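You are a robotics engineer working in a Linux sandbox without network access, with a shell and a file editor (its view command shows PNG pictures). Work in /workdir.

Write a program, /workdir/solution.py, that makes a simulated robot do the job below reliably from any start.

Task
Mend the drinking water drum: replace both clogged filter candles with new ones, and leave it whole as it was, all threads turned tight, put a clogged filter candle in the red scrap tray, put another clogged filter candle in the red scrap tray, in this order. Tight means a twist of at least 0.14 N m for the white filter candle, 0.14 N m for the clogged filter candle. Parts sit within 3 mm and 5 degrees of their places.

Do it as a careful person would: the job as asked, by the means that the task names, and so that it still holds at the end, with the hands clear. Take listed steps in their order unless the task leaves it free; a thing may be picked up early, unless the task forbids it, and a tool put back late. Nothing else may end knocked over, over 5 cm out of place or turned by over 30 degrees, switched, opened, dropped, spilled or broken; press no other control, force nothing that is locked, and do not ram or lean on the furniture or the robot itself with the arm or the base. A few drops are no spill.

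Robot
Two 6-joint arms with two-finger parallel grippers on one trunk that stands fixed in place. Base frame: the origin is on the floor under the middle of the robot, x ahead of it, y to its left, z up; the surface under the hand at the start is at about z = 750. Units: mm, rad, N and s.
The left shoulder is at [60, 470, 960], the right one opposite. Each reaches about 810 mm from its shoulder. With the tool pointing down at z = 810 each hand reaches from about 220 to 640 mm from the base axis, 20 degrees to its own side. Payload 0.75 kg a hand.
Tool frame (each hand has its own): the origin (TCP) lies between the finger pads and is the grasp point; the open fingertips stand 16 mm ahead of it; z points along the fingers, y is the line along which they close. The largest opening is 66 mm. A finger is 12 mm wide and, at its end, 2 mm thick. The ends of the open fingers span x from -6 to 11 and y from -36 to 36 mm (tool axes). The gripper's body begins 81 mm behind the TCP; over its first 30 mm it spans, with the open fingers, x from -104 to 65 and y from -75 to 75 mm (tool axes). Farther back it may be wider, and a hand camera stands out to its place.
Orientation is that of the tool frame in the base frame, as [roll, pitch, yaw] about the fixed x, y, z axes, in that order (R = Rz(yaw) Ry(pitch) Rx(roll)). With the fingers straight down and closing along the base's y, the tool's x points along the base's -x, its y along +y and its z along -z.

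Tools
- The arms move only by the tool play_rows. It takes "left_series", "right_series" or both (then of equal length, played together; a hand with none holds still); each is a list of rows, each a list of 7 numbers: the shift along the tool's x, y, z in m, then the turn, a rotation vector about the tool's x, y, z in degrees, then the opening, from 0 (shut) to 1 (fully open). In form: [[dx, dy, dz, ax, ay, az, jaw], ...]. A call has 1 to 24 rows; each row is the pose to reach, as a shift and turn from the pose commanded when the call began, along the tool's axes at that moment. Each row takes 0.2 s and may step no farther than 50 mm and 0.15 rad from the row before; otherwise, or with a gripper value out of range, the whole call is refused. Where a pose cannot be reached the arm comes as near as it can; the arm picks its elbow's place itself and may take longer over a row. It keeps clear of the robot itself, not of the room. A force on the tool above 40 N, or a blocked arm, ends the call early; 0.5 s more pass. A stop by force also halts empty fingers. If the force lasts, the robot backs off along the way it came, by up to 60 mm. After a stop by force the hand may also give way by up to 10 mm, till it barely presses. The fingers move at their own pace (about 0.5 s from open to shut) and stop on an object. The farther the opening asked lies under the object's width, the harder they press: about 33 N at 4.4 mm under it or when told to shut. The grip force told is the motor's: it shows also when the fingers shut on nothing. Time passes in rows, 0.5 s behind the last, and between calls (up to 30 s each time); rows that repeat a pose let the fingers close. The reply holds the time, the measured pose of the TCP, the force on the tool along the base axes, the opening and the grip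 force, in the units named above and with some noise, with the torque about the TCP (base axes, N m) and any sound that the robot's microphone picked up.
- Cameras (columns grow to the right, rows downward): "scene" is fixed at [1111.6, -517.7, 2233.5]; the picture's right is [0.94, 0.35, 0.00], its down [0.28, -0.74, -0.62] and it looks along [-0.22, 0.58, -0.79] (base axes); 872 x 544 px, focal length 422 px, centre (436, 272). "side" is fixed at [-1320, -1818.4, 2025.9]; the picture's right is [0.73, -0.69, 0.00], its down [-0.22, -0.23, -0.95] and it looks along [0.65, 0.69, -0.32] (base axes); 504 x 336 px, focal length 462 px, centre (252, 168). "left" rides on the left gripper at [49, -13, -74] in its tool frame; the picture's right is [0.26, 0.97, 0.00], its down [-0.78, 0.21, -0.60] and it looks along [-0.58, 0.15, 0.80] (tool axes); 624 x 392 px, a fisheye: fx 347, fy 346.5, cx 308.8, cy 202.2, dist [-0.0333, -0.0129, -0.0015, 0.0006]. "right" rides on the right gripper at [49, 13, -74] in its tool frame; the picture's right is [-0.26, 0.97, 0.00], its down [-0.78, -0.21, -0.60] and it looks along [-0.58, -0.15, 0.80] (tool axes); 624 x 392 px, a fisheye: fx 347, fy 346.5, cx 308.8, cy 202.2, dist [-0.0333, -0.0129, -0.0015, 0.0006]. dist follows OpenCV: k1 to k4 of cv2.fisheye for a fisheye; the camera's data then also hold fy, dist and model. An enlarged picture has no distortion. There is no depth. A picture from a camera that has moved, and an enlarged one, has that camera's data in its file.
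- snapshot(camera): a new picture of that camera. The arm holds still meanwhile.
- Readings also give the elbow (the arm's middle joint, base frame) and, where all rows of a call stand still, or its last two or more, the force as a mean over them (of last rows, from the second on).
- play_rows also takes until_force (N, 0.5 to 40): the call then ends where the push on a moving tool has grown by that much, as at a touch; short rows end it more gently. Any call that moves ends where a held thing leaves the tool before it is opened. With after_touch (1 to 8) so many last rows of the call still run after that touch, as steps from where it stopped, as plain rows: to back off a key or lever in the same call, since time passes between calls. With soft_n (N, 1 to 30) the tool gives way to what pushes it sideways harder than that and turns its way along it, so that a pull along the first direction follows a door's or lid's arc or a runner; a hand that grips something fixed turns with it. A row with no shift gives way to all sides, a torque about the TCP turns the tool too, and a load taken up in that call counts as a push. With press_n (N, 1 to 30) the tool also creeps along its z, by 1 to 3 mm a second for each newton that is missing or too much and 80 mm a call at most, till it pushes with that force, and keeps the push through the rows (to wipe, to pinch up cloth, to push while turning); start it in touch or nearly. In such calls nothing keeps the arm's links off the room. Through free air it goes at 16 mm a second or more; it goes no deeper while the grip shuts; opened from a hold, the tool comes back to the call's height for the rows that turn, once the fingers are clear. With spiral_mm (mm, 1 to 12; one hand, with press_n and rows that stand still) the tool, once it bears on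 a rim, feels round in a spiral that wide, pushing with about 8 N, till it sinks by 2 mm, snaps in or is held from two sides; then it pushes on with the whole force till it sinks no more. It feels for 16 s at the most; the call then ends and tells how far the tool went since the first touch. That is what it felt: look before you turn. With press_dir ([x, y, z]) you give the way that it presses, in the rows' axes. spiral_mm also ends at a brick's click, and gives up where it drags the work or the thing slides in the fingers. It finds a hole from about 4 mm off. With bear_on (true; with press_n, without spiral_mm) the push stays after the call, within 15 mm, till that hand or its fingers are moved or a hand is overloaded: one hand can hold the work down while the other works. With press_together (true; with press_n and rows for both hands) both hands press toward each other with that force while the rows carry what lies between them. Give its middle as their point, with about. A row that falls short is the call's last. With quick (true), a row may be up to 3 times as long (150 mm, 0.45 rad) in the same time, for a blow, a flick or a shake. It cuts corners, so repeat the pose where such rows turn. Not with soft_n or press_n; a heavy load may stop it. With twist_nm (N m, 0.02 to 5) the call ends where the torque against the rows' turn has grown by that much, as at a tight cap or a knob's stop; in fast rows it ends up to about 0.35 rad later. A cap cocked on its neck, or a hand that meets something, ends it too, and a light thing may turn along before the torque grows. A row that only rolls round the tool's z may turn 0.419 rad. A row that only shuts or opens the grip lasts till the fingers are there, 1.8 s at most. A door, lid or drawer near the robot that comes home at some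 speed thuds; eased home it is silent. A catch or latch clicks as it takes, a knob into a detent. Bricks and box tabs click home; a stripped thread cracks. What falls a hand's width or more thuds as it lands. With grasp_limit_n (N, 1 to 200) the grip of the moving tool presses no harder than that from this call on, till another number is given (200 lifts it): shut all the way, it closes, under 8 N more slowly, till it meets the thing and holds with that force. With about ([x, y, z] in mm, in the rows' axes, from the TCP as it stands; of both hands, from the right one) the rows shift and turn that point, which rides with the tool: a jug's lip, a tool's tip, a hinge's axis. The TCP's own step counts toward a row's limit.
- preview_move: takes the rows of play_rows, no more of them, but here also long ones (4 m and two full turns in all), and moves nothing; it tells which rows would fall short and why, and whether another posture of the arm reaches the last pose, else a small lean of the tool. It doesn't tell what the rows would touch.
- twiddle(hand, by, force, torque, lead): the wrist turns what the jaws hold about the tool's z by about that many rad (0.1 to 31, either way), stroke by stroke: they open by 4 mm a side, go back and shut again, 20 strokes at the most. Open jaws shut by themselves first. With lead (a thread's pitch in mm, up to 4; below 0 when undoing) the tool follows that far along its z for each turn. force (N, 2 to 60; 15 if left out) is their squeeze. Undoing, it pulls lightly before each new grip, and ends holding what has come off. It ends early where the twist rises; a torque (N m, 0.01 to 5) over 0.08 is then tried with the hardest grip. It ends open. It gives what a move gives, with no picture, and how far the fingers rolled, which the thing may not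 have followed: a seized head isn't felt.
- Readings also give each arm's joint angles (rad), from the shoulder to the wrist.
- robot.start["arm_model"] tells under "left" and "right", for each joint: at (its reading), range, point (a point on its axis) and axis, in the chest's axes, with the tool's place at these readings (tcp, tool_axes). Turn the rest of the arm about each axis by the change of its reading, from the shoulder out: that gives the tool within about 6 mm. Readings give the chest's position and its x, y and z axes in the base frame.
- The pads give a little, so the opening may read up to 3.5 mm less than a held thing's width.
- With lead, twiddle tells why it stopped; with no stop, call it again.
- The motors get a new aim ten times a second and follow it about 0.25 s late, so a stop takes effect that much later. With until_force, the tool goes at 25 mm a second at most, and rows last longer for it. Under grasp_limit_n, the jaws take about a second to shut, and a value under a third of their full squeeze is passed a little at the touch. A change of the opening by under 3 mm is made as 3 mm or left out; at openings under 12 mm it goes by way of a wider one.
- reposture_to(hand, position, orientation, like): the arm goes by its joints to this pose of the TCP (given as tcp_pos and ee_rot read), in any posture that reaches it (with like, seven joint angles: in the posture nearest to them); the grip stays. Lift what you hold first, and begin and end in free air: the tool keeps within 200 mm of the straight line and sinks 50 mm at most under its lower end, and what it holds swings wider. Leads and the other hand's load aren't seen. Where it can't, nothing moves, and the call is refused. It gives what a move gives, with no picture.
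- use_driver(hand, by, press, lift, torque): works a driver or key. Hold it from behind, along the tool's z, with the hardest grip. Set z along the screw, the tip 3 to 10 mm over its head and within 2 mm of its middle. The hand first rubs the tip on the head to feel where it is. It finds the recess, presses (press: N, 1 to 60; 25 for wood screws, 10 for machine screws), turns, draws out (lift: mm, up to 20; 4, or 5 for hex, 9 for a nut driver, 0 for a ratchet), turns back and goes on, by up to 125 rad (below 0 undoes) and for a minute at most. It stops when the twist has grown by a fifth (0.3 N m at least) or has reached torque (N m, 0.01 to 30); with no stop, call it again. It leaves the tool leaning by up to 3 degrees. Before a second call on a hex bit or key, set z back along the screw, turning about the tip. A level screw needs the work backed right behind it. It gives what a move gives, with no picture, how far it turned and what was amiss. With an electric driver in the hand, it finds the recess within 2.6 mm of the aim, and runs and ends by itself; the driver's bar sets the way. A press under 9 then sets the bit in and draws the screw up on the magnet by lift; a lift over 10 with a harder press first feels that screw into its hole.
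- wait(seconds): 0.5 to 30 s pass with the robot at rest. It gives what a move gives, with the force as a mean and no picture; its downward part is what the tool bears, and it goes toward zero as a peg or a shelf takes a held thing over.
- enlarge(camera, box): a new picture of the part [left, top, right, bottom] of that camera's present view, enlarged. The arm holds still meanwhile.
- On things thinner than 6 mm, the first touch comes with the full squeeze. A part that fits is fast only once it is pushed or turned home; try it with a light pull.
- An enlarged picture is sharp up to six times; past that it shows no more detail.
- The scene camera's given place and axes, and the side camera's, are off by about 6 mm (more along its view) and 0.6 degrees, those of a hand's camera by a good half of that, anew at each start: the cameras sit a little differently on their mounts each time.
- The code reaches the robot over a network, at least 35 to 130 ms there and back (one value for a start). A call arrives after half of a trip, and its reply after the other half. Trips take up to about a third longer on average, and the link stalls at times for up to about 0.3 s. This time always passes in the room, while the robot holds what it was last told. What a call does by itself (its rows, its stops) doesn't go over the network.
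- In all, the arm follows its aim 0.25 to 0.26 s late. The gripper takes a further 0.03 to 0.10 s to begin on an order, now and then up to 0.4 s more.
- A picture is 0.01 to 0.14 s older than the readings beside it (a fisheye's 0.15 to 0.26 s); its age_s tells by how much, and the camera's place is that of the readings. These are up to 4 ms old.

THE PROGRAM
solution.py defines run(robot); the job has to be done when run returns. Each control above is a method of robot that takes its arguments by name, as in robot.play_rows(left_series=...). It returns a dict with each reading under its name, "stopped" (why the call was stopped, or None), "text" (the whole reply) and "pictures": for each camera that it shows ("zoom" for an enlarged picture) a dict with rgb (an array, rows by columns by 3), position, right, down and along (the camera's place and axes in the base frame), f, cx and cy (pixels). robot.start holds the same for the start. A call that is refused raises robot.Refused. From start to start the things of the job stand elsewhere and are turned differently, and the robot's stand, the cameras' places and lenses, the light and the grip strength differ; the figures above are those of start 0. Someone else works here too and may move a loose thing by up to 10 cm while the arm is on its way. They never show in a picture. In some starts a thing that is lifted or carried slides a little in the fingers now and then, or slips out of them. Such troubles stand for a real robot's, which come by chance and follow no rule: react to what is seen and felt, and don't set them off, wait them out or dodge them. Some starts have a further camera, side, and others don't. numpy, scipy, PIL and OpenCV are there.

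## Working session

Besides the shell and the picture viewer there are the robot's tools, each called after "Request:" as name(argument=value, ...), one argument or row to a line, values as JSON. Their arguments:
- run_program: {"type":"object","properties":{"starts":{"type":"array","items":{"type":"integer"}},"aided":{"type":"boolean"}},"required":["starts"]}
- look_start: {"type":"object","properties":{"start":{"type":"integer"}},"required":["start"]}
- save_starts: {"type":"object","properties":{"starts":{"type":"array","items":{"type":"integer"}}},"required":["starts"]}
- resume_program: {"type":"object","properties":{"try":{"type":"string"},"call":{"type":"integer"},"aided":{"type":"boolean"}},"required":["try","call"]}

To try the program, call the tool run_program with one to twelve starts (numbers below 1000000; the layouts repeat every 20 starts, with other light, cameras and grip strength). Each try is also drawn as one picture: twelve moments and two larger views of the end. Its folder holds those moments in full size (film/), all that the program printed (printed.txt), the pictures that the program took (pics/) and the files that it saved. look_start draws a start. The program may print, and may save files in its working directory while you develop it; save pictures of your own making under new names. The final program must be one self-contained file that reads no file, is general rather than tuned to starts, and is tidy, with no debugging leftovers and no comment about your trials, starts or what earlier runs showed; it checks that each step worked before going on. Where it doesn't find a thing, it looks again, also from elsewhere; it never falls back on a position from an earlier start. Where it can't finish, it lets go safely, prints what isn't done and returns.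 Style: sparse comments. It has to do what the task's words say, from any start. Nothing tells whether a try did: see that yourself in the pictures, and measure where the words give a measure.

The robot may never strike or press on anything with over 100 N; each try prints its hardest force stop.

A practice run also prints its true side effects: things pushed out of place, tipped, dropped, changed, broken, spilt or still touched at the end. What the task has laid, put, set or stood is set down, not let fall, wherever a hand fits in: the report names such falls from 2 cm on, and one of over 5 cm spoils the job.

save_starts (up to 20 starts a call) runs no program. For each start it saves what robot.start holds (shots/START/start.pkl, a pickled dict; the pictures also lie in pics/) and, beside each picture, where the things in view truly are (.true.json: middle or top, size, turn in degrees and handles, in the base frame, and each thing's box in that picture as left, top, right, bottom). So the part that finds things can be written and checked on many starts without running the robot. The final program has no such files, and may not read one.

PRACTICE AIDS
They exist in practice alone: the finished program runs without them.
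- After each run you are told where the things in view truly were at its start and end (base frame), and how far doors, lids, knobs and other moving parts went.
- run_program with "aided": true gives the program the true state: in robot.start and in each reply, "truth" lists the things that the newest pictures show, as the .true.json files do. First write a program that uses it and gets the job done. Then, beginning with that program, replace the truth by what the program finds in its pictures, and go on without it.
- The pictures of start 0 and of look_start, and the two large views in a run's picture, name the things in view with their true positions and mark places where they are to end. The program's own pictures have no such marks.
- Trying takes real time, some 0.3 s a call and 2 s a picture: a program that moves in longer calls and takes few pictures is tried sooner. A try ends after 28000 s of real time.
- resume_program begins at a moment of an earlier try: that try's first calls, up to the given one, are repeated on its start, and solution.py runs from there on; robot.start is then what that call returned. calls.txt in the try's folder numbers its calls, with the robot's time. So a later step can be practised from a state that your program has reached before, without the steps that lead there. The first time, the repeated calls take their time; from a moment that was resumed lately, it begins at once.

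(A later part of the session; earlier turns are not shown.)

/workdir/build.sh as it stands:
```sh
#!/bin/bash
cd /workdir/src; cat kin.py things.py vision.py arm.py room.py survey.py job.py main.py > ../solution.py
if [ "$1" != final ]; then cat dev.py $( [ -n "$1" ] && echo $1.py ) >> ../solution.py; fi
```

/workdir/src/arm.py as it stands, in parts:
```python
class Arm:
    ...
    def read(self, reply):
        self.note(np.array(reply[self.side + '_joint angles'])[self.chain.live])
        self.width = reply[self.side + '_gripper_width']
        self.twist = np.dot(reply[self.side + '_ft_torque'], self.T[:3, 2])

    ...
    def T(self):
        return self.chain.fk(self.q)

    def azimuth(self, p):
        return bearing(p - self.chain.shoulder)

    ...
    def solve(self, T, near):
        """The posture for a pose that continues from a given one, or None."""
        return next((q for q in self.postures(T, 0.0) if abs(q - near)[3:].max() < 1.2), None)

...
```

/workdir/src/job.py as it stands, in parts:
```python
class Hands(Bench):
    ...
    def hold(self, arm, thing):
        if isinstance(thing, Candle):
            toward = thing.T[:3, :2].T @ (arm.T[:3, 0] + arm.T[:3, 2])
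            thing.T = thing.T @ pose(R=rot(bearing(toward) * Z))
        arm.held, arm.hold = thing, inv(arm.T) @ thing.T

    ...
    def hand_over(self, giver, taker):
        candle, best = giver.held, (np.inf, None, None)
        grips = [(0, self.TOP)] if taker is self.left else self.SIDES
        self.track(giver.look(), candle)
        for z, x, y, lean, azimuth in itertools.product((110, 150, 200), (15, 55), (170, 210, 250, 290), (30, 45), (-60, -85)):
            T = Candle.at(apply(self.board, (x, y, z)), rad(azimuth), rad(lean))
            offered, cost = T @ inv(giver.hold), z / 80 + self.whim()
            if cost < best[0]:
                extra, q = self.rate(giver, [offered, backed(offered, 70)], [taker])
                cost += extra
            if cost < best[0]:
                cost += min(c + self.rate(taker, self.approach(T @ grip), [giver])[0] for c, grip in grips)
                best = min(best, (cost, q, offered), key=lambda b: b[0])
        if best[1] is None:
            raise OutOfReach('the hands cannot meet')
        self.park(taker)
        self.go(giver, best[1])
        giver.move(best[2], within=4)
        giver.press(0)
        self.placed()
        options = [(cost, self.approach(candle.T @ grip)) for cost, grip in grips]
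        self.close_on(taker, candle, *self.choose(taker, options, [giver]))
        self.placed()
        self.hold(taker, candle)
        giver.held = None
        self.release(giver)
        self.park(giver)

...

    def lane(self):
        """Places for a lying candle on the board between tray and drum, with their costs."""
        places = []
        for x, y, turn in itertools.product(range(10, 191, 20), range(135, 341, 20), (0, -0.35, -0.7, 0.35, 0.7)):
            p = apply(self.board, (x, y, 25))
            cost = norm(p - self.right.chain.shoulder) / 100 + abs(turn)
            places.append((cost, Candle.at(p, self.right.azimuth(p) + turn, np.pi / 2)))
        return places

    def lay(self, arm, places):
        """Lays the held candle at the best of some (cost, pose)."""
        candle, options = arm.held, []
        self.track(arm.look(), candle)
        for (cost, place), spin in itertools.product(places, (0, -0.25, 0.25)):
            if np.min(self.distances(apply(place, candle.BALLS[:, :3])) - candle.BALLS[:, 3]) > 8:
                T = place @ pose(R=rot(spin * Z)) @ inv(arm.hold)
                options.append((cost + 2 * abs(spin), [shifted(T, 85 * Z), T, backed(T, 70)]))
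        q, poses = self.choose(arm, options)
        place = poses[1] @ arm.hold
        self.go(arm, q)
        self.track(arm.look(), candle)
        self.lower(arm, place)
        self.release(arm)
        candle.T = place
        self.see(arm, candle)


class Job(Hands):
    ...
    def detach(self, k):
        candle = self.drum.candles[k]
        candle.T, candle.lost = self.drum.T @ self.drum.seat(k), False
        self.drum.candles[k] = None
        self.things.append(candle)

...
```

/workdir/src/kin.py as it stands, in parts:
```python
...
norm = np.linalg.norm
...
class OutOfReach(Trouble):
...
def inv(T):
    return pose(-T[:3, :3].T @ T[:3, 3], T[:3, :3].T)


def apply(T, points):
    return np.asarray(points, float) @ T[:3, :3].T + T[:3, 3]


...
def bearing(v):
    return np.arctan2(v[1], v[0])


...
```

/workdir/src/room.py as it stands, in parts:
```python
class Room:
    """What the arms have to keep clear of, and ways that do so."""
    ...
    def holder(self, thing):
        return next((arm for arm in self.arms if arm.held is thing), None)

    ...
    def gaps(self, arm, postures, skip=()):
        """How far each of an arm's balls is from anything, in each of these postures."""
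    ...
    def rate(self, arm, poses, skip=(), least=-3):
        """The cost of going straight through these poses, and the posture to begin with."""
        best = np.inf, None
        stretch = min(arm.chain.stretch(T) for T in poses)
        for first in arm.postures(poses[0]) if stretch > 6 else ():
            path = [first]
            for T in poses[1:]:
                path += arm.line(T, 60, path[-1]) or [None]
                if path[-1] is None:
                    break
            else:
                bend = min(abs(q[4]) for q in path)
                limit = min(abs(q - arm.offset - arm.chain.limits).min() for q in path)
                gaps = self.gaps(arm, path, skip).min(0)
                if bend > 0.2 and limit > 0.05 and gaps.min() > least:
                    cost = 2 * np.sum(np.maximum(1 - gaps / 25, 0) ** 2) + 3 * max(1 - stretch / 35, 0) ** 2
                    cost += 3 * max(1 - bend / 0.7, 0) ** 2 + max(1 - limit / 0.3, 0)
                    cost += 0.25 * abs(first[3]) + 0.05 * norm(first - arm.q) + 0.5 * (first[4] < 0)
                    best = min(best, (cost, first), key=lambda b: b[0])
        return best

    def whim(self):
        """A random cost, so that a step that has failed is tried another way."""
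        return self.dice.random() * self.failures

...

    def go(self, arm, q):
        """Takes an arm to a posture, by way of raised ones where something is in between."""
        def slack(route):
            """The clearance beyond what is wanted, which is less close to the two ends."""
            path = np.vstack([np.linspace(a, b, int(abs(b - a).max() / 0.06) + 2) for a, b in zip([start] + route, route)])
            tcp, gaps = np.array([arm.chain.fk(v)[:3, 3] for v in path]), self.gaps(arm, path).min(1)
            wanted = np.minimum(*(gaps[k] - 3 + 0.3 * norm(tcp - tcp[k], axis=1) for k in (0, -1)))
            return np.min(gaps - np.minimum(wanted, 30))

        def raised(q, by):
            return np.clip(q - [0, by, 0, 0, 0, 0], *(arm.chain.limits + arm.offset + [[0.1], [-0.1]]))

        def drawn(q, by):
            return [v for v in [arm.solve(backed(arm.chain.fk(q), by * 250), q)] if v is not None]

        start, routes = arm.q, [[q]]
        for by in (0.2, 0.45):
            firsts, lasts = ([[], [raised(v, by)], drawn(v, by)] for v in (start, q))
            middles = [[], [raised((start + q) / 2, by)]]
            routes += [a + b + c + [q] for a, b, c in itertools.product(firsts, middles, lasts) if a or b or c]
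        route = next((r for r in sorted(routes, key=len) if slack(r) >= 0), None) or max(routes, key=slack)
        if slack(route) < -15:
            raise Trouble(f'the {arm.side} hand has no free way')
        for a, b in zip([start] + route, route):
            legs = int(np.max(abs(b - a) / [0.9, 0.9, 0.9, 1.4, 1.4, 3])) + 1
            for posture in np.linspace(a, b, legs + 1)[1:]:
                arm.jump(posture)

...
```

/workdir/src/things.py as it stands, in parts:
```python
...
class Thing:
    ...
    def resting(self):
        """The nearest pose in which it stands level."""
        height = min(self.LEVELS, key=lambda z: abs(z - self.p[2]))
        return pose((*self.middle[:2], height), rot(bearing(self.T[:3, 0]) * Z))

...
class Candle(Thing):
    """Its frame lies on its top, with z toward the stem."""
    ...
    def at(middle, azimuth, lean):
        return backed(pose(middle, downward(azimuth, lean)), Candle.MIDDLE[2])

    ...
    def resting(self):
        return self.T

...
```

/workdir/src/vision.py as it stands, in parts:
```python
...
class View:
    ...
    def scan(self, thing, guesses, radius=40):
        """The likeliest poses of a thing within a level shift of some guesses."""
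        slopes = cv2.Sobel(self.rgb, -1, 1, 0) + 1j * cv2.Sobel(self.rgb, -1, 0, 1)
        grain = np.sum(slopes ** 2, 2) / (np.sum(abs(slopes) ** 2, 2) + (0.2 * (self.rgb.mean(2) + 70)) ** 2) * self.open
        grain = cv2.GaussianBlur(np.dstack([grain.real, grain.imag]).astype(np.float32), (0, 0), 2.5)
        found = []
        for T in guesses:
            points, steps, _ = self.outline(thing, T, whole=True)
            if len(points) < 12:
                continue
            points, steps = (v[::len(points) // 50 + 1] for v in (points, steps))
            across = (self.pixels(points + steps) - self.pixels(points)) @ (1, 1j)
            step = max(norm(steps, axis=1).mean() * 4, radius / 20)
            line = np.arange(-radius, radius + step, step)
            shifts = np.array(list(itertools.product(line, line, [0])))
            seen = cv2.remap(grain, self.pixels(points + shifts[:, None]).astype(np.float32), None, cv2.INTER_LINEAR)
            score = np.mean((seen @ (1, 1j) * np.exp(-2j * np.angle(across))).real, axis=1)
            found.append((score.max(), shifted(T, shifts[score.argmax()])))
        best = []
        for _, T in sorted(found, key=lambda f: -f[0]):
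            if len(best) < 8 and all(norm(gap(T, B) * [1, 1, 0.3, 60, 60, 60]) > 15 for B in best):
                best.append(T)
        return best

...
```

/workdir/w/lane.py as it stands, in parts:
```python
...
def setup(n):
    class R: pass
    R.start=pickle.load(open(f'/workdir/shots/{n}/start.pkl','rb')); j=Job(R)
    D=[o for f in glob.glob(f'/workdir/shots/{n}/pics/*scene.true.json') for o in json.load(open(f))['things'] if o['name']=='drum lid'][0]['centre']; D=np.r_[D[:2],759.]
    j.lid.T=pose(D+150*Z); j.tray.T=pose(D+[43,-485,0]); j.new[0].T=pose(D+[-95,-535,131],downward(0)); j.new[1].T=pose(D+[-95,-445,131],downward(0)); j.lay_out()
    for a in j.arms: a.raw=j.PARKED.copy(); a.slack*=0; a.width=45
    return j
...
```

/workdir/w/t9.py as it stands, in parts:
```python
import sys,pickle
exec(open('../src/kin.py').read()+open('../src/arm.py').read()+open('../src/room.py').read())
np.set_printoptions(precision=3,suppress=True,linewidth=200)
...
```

```bash
cd /workdir && python - <<'E'
s=open('src/job.py').read()
old=s[s.index("    def lane(self):"):s.index("    def lay(self, arm, places):")]
new='''    def lane(self):
        """Places for a lying candle between tray and drum, with their costs; the first one leaves room for a second."""
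        taken = any(isinstance(t, Candle) and not t.new and not self.holder(t) for t in self.things)
        places = []
        for x, y, turn in itertools.product(range(-5, 151, 15), range(150, 321, 15), (0, -0.35, -0.7, 0.35)):
            p = apply(self.board, (x, y, 25))
            cost = norm((x - 80, y - 190)) / 50 if taken else abs(x - 70) / 60 + (320 - y) / 15
            places.append((cost + abs(turn), Candle.at(p, self.right.azimuth(p) + turn, np.pi / 2)))
        return places

'''
s=s.replace(old,new)
s=s.replace("grips = [(0, self.TOP)] if taker is self.left else self.SIDES","grips = [(0, self.TOP)] if taker is self.left else self.SIDES[2:]")
open('src/job.py','w').write(s)
E
./build.sh; cd w; cat > lane2.py <<'E'
from lane import *
import time
class Got(Exception): pass
def plan(j,f,*a):
    def go(arm,q,*r): raise Got()
    res=[]
    def choose(arm,options,skip=(),least=-3):
        r=Room.choose(j,arm,options,skip,least); res.append(r); res.append(j.rate(arm,r[1],skip)[0]); raise Got()
    j.choose=choose; j.track=lambda *a:0; j.park=lambda a:0
    for arm in j.arms: arm.look=lambda:0
    try: f(*a)
    except Got: return res[0][1],round(res[1],1),round(j.gaps(j.right,[j.right.solve(res[0][1][1],res[0][0])],[a[1]] if isinstance(a[1],Candle) else []).min())
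for n in map(int,sys.argv[1:]):
    j=setup(n); a=j.right; t0=time.time(); out=[]
    try:
        for k in (0,1):
            c=j.clogged[k]; j.detach(k); a.held,a.hold=c,inv(j.SIDES[2][1])
            P,cost,g=plan(j,j.lay,a,j.lane()); c.T=P[1]@a.hold; a.held=None
            out.append(f"lay{apply(inv(j.board),c.middle)[:2].round()} az{np.degrees(bearing(c.T[:3,2])):.0f} c{cost} g{g}")
            P,cost,g=plan(j,j.pick_up,a,j.new[k]); out.append(f'white c{cost}'); j.things.remove(j.new[k])
        for k in (1,0):
            c=j.clogged[k]; P,cost,g=plan(j,j.pick_up,a,c); a.held,a.hold=c,inv(P[2])@c.T
            out.append(f'pick slant{np.degrees(np.arccos(a.hold[2,2])):.0f} c{cost}')
            j.fetch=j.seek=lambda *a:0
            tray=j.tray; frame=tray.resting()
            P,cost,g=plan(j,j.lay,a,[(abs(abs(y) - 46) / 12 + abs(turn), frame @ Candle.at((x, y, tray.FLOOR + 25), end + turn, np.pi / 2))
                              for x, y, end, turn in itertools.product((-4, 4), (-54, -46, -38, 38, 46, 54), (0, np.pi), (0, -0.2, 0.2))])
            c.T=P[1]@a.hold; a.held=None; out.append(f"tray{apply(inv(tray.T),c.middle)[:2].round()} c{cost} g{g}")
    except Trouble as e: out.append(str(e))
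    print(n,round(time.time()-t0),*out,sep=' | ',flush=True)
E
(python lane2.py 19 5 7 0 1 6 & python lane2.py 12 2 10 11 15; wait)
```

```text
19 | 16 | lay[ -5. 225.] az56 c10.4 g0 | white c1.0 | lay[ 70. 180.] az49 c11.8 g0 | white c0.7 | pick slant60 c5.1 | tray[  4. -46.] c8.3 g4 | pick slant60 c2.5 | tray[ 4. 46.] c8.9 g4
12 | 26 | lay[ -5. 285.] az57 c11.1 g0 | white c1.1 | lay[ 70. 195.] az47 c9.9 g0 | white c0.7 | pick slant60 c2.2 | tray[  4. -46.] c8.4 g4 | pick slant60 c3.1 | tray[ 4. 46.] c8.9 g4
5 | 27 | lay[ -5. 255.] az61 c10.3 g0 | white c1.6 | lay[ 70. 195.] az53 c9.9 g0 | white c1.0 | pick slant60 c2.4 | tray[  4. -46.] c8.5 g4 | pick slant60 c2.5 | tray[ 4. 46.] c8.9 g4
2 | 35 | lay[ -5. 315.] az56 c10.0 g0 | white c1.1 | lay[ 85. 195.] az43 c9.8 g0 | white c0.7 | pick slant72 c2.4 | tray[ -4. -46.] c7.1 g4 | pick slant60 c2.2 | tray[ 4. 38.] c8.3 g4
7 | 29 | lay[ -5. 285.] az66 c10.7 g0 | white c1.9 | lay[ 85. 195.] az56 c9.7 g0 | white c1.9 | pick slant60 c2.0 | tray[  4. -46.] c8.4 g4 | pick slant60 c2.8 | tray[ 4. 46.] c8.9 g4
10 | 42 | lay[ 70. 315.] az25 c9.8 g0 | white c1.0 | lay[ 85. 195.] az35 c10.3 g0 | white c0.7 | pick slant72 c2.0 | tray[ -4. -46.] c7.1 g4 | pick slant60 c2.2 | tray[ 4. 38.] c8.5 g4
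0 | 40 | lay[ 70. 315.] az38 c10.2 g0 | white c1.8 | lay[ 85. 195.] az50 c10.4 g0 | white c1.5 | pick slant72 c2.0 | tray[ 4. 46.] c7.1 g4 | pick slant60 c2.5 | tray[  4. -46.] c8.8 g4
11 | 40 | lay[ 70. 315.] az31 c9.9 g0 | white c1.1 | lay[ 85. 195.] az42 c10.4 g0 | white c0.8 | pick slant72 c2.0 | tray[ -4. -46.] c7.1 g4 | pick slant60 c2.2 | tray[ 4. 38.] c8.4 g4
1 | 41 | lay[ 70. 315.] az32 c10.2 g0 | white c1.6 | lay[ 85. 195.] az2 c10.0 g0 | white c1.5 | pick slant72 c2.1 | tray[ 4. 46.] c7.1 g4 | pick slant72 c2.3 | tray[  4. -46.] c6.9 g4
15 | 52 | lay[ 70. 315.] az28 c9.9 g0 | white c1.0 | lay[ 85. 195.] az-2 c9.8 g0 | white c0.8 | pick slant72 c2.1 | tray[ 4. 46.] c7.1 g4 | pick slant72 c2.4 | tray[  4. -46.] c6.9 g4
6 | 50 | lay[ 70. 315.] az35 c10.0 g0 | white c1.7 | lay[ 85. 195.] az6 c9.9 g0 | white c1.5 | pick slant72 c2.1 | tray[ 4. 46.] c7.1 g4 | pick slant72 c2.4 | tray[  4. -46.] c7.1 g4
```

```bash
cd /workdir && python - <<'E'
s=open('src/job.py').read()
s=s.replace("cost = norm((x - 80, y - 190)) / 50 if taken else abs(x - 70) / 60 + (320 - y) / 15","cost = norm((x - 80, y - 190)) / 50 if taken else norm((x - 70, y - 300)) / 25 + max(245 - y, 0) / 6")
open('src/job.py','w').write(s)
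s=open('src/room.py').read()
old=s[s.index("        best = np.inf, None\n        for cost, poses in sorted"):s.index("    def go(self")]
new='''        found = []
        for cost, poses in sorted(((cost + self.whim(), poses) for cost, poses in options), key=lambda o: o[0]):
            if len(found) >= 80 or any(cost >= total for total, _, _ in found):
                break
            extra, q = self.rate(arm, poses, skip, least)
            if q is not None:
                found.append((cost + extra, q, poses))
        if not found:
            raise OutOfReach(f'the {arm.side} hand has no room or reach')
        return min(found, key=lambda f: f[0])[1:]

'''
s=s.replace(old,new)
open('src/room.py','w').write(s)
E
./build.sh; cd w; (python lane2.py 19 5 7 0 1 6 & python lane2.py 12 2 10 11 15; wait)
```

```text
12 | 16 | lay[ 25. 255.] az53 c10.4 g0 | white c1.1 | lay[ 85. 195.] az46 c10.2 g0 | white c0.7 | pick slant60 c3.7 | tray[  4. -46.] c8.4 g4 | pick slant60 c2.5 | tray[ 4. 46.] c8.9 g4
19 | 16 | lay[ -5. 240.] az57 c11.6 g0 | white c1.0 | lay[ 55. 180.] az50 c11.1 g0 | white c0.7 | pick slant60 c5.1 | tray[  4. -46.] c8.3 g4 | pick slant60 c3.6 | tray[ 4. 46.] c8.9 g4
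5 | 15 | lay[ -5. 255.] az61 c10.3 g0 | white c1.6 | lay[ 70. 195.] az53 c9.9 g0 | white c1.0 | pick slant60 c2.4 | tray[  4. -46.] c8.5 g4 | pick slant60 c2.5 | tray[ 4. 46.] c8.9 g4
2 | 16 | lay[ 55. 270.] az49 c10.0 g0 | white c1.1 | lay[100. 195.] az42 c10.0 g0 | white c0.7 | pick slant72 c4.4 | tray[ -4. -46.] c7.1 g4 | pick slant60 c2.2 | tray[ 4. 38.] c8.3 g4
7 | 12 | lay[ 40. 255.] az62 c10.2 g0 | white c1.9 | lay[100. 195.] az54 c10.2 g0 | white c1.9 | pick slant60 c4.1 | tray[  4. -46.] c8.4 g4 | pick slant60 c2.4 | tray[ 4. 46.] c8.9 g4
10 | 15 | lay[ 70. 300.] az44 c9.8 g0 | white c1.0 | lay[ 85. 195.] az35 c10.4 g0 | white c0.7 | pick slant72 c2.6 | tray[ -4. -46.] c7.1 g4 | pick slant72 c2.8 | tray[-4. 46.] c7.1 g4
0 | 12 | lay[ 70. 300.] az57 c9.7 g0 | white c1.8 | lay[100. 195.] az49 c10.4 g0 | white c1.5 | pick slant72 c3.0 | tray[ 4. 46.] c7.1 g4 | pick slant60 c2.0 | tray[  4. -46.] c8.8 g4
11 | 11 | lay[ 70. 300.] az51 c9.8 g0 | white c1.1 | lay[100. 195.] az41 c10.3 g0 | white c0.8 | pick slant72 c2.2 | tray[ -4. -46.] c7.1 g4 | pick slant60 c2.1 | tray[ 4. 38.] c8.4 g4
1 | 12 | lay[ 70. 300.] az51 c10.5 g0 | white c1.6 | lay[100. 195.] az1 c9.9 g0 | white c1.5 | pick slant72 c2.1 | tray[ 4. 46.] c7.1 g4 | pick slant72 c2.5 | tray[  4. -46.] c6.9 g4
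15 | 12 | lay[ 70. 300.] az47 c10.1 g0 | white c1.0 | lay[ 85. 195.] az-2 c10.0 g0 | white c0.8 | pick slant72 c2.1 | tray[ 4. 46.] c7.1 g4 | pick slant72 c2.3 | tray[  4. -46.] c6.9 g4
6 | 12 | lay[ 70. 300.] az54 c10.1 g0 | white c1.7 | lay[100. 195.] az5 c9.9 g0 | white c1.5 | pick slant72 c2.1 | tray[ 4. 46.] c7.1 g4 | pick slant72 c2.6 | tray[  4. -46.] c7.1 g4
```

Request:
run_program(
  starts=[0,2,8,19,10,1],
  aided=true,
)

```text
start 0: the program ran to its end; ended at 1000 s after 660 calls; force stops 1, the hardest at 40 N; side effects: none; picture: runs/013_start0/film.png
truly, at the start (base frame, mm): drum lid middle [430.0, 250.0, 930.0], turned -90.0 degrees; white filter candle middle [335.0, -195.0, 826.0], turned -90.0 degrees; white filter candle middle [335.0, -285.0, 826.0], turned -90.0 degrees; scrap top [473.0, -235.0, 763.0], turned -90.0 degrees; filter drum middle [430.0, 250.0, 838.0], turned -90.0 degrees; red scrap tray middle [473.0, -235.0, 786.0], turned -90.0 degrees; filter board middle [565.0, 50.0, 762.0], turned -90.0 degrees
truly, at the end (base frame, mm): drum lid middle [414.0, 256.0, 930.0], turned -89.0 degrees; white filter candle middle [413.0, 208.0, 849.0], turned 114.0 degrees; clogged filter candle middle [458.0, -197.0, 788.0], turned 80.0 degrees; clogged filter candle middle [480.0, -300.0, 787.0], turned -88.0 degrees; scrap top [476.0, -240.0, 763.0], turned -90.0 degrees
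Trouble: the clogged candle was not seen at its place.
Trouble: the clogged candle cannot be found.
Trouble: the clogged candle cannot be found.
Done.

start 2: the program ran to its end; ended at 971 s after 688 calls; force stops 1, the hardest at 43 N; side effects: none; picture: runs/013_start2/film.png
truly, at the start (base frame, mm): drum lid middle [530.0, 250.0, 930.0], turned -90.0 degrees; white filter candle middle [435.0, -195.0, 826.0], turned -90.0 degrees; white filter candle middle [435.0, -285.0, 826.0], turned -90.0 degrees; scrap top [573.0, -235.0, 763.0], turned -90.0 degrees; filter drum middle [530.0, 250.0, 838.0], turned -90.0 degrees; red scrap tray middle [573.0, -235.0, 786.0], turned -90.0 degrees
truly, at the end (base frame, mm): drum lid middle [519.0, 254.0, 930.0], turned -89.0 degrees; white filter candle middle [518.0, 302.0, 849.0], turned -115.0 degrees; white filter candle middle [520.0, 202.0, 849.0], turned -8.0 degrees; clogged filter candle middle [576.0, -346.0, 787.0], turned -93.0 degrees; clogged filter candle middle [573.0, -297.0, 810.0], turned 7.0 degrees; scrap top [577.0, -270.0, 763.0], turned -83.0 degrees
Trouble: the drum was not seen at its place.
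Trouble: the drum was not seen at its place.
Trouble: the drum was not seen at its place.
Trouble: the drum was not seen at its place.
Trouble: the right hand has no room or reach.
Trouble: the right arm was stopped.
Trouble: the clogged candle was not seen at its place.
Trouble: the clogged candle was not seen at its place.
Trouble: the left hand has no room or reach.
Not done: put the other one in the tray; take the hands clear

start 8: the program ran to its end; ended at 861 s after 607 calls; force stops 0; side effects: none; picture: runs/013_start8/film.png
truly, at the start (base frame, mm): drum lid middle [480.0, 350.0, 930.0], turned -90.0 degrees; white filter candle middle [385.0, -95.0, 826.0], turned -90.0 degrees; white filter candle middle [385.0, -185.0, 826.0], turned -90.0 degrees; scrap top [523.0, -135.0, 763.0], turned -90.0 degrees; filter drum middle [480.0, 350.0, 838.0], turned -90.0 degrees; red scrap tray middle [523.0, -135.0, 786.0], turned -90.0 degrees
truly, at the end (base frame, mm): drum lid middle [469.0, 351.0, 930.0], turned -96.0 degrees; white filter candle middle [472.0, 402.0, 849.0], turned -99.0 degrees; white filter candle middle [468.0, 302.0, 849.0], turned 114.0 degrees; clogged filter candle middle [533.0, -209.0, 787.0], turned -100.0 degrees; clogged filter candle middle [537.0, -86.0, 787.0], turned 102.0 degrees; scrap top [524.0, -145.0, 763.0], turned -90.0 degrees
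Done.

start 19: the program ran to its end; ended at 895 s after 593 calls; force stops 2, the hardest at 40 N; side effects: none; picture: runs/013_start19/film.png
truly, at the start (base frame, mm): drum lid middle [530.0, 350.0, 930.0], turned -90.0 degrees; white filter candle middle [435.0, -95.0, 826.0], turned -90.0 degrees; white filter candle middle [435.0, -185.0, 826.0], turned -90.0 degrees; scrap top [573.0, -135.0, 763.0], turned -90.0 degrees; red scrap tray middle [573.0, -135.0, 786.0], turned -90.0 degrees
truly, at the end (base frame, mm): drum lid middle [531.0, 360.0, 930.0], turned -95.0 degrees; white filter candle middle [534.0, 409.0, 849.0], turned -104.0 degrees; white filter candle middle [523.0, 310.0, 849.0], turned 155.0 degrees; clogged filter candle middle [576.0, -178.0, 787.0], turned -97.0 degrees; clogged filter candle middle [586.0, -119.0, 787.0], turned 77.0 degrees; scrap top [576.0, -135.0, 763.0], turned -90.0 degrees
Trouble: the right arm was stopped.
Trouble: the right arm was stopped.
Done.

start 10: the program ran to its end; ended at 1007 s after 701 calls; force stops 2, the hardest at 40 N; side effects: none; picture: runs/013_start10/film.png
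truly, at the start (base frame, mm): drum lid middle [530.0, 150.0, 930.0], turned -90.0 degrees; white filter candle middle [435.0, -295.0, 826.0], turned -90.0 degrees; white filter candle middle [435.0, -385.0, 826.0], turned -90.0 degrees; scrap top [573.0, -335.0, 763.0], turned -90.0 degrees
truly, at the end (base frame, mm): drum lid middle [552.0, 163.0, 930.0], turned -87.0 degrees; white filter candle middle [549.0, 213.0, 849.0], turned 26.0 degrees; white filter candle middle [551.0, 113.0, 849.0], turned 137.0 degrees; clogged filter candle middle [592.0, -406.0, 788.0], turned 105.0 degrees; clogged filter candle middle [510.0, -43.0, 783.0], turned -49.0 degrees; scrap top [571.0, -336.0, 763.0], turned -90.0 degrees
Trouble: the new candle was not seen at its place.
Trouble: the new candle was not seen at its place.
Trouble: the new candle was not seen at its place.
Trouble: the left arm was stopped.
Trouble: the clogged candle slipped out of the right hand.
Trouble: the left hand has no room or reach.
Trouble: the left hand has no room or reach.
Trouble: the left hand has no room or reach.
Trouble: the left hand has no room or reach.
Not done: put a clogged candle in the tray; put the other one in the tray; take the hands clear

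start 1: the program ran to its end; ended at 703 s after 467 calls; force stops 1, the hardest at 40 N; side effects: wf drum was pushed out of place; wf new0 is still touched; picture: runs/013_start1/film.png
truly, at the start (base frame, mm): drum lid middle [430.0, 150.0, 930.0], turned -90.0 degrees; white filter candle middle [335.0, -295.0, 826.0], turned -90.0 degrees; white filter candle middle [335.0, -385.0, 826.0], turned -90.0 degrees; scrap top [473.0, -335.0, 763.0], turned -90.0 degrees; red scrap tray middle [473.0, -335.0, 786.0], turned -90.0 degrees; filter drum middle [430.0, 150.0, 838.0], turned -90.0 degrees; filter board middle [565.0, -50.0, 762.0], turned -90.0 degrees
truly, at the end (base frame, mm): drum lid middle [641.0, 291.0, 780.0], turned -90.0 degrees; white filter candle middle [357.0, -138.0, 930.0], turned 27.0 degrees; white filter candle middle [320.0, 249.0, 850.0], turned 86.0 degrees; clogged filter candle middle [536.0, 177.0, 784.0], turned 80.0 degrees; clogged filter candle middle [335.0, 158.0, 784.0], turned 122.0 degrees; scrap top [473.0, -335.0, 763.0], turned -90.0 degrees; filter board middle [565.0, -50.0, 762.0], turned -90.0 degrees; red scrap tray middle [473.0, -335.0, 786.0], turned -90.0 degrees; filter leaflet middle [746.0, -56.0, 892.0], turned -90.0 degrees; filter drum middle [293.0, 292.0, 838.0], turned -58.0 degrees
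Trouble: the clogged candle was not seen at its place.
Trouble: the left hand has no proper grip.
Trouble: the drum was not seen at its place.
Trouble: the clogged candle is not free of its thread.
Trouble: the drum was not seen at its place.
Trouble: the left arm was stopped.
Trouble: the new candle was not seen at its place.
Trouble: the new candle was not seen at its place.
Trouble: the new candle was not seen at its place.
e 1452, in attempt
    step(*arguments)
    ~~~~^^^^^^^^^^^^
  File "solution.py", line 1559, in logged
    if DEV['troubles']>DEV.get('most',9): raise RuntimeError('too many troubles')
                                          ^^^^^^^^^^^^^^^^^^^^^^^^^^^^^^^^^^^^^^^
RuntimeError: too many troubles
```

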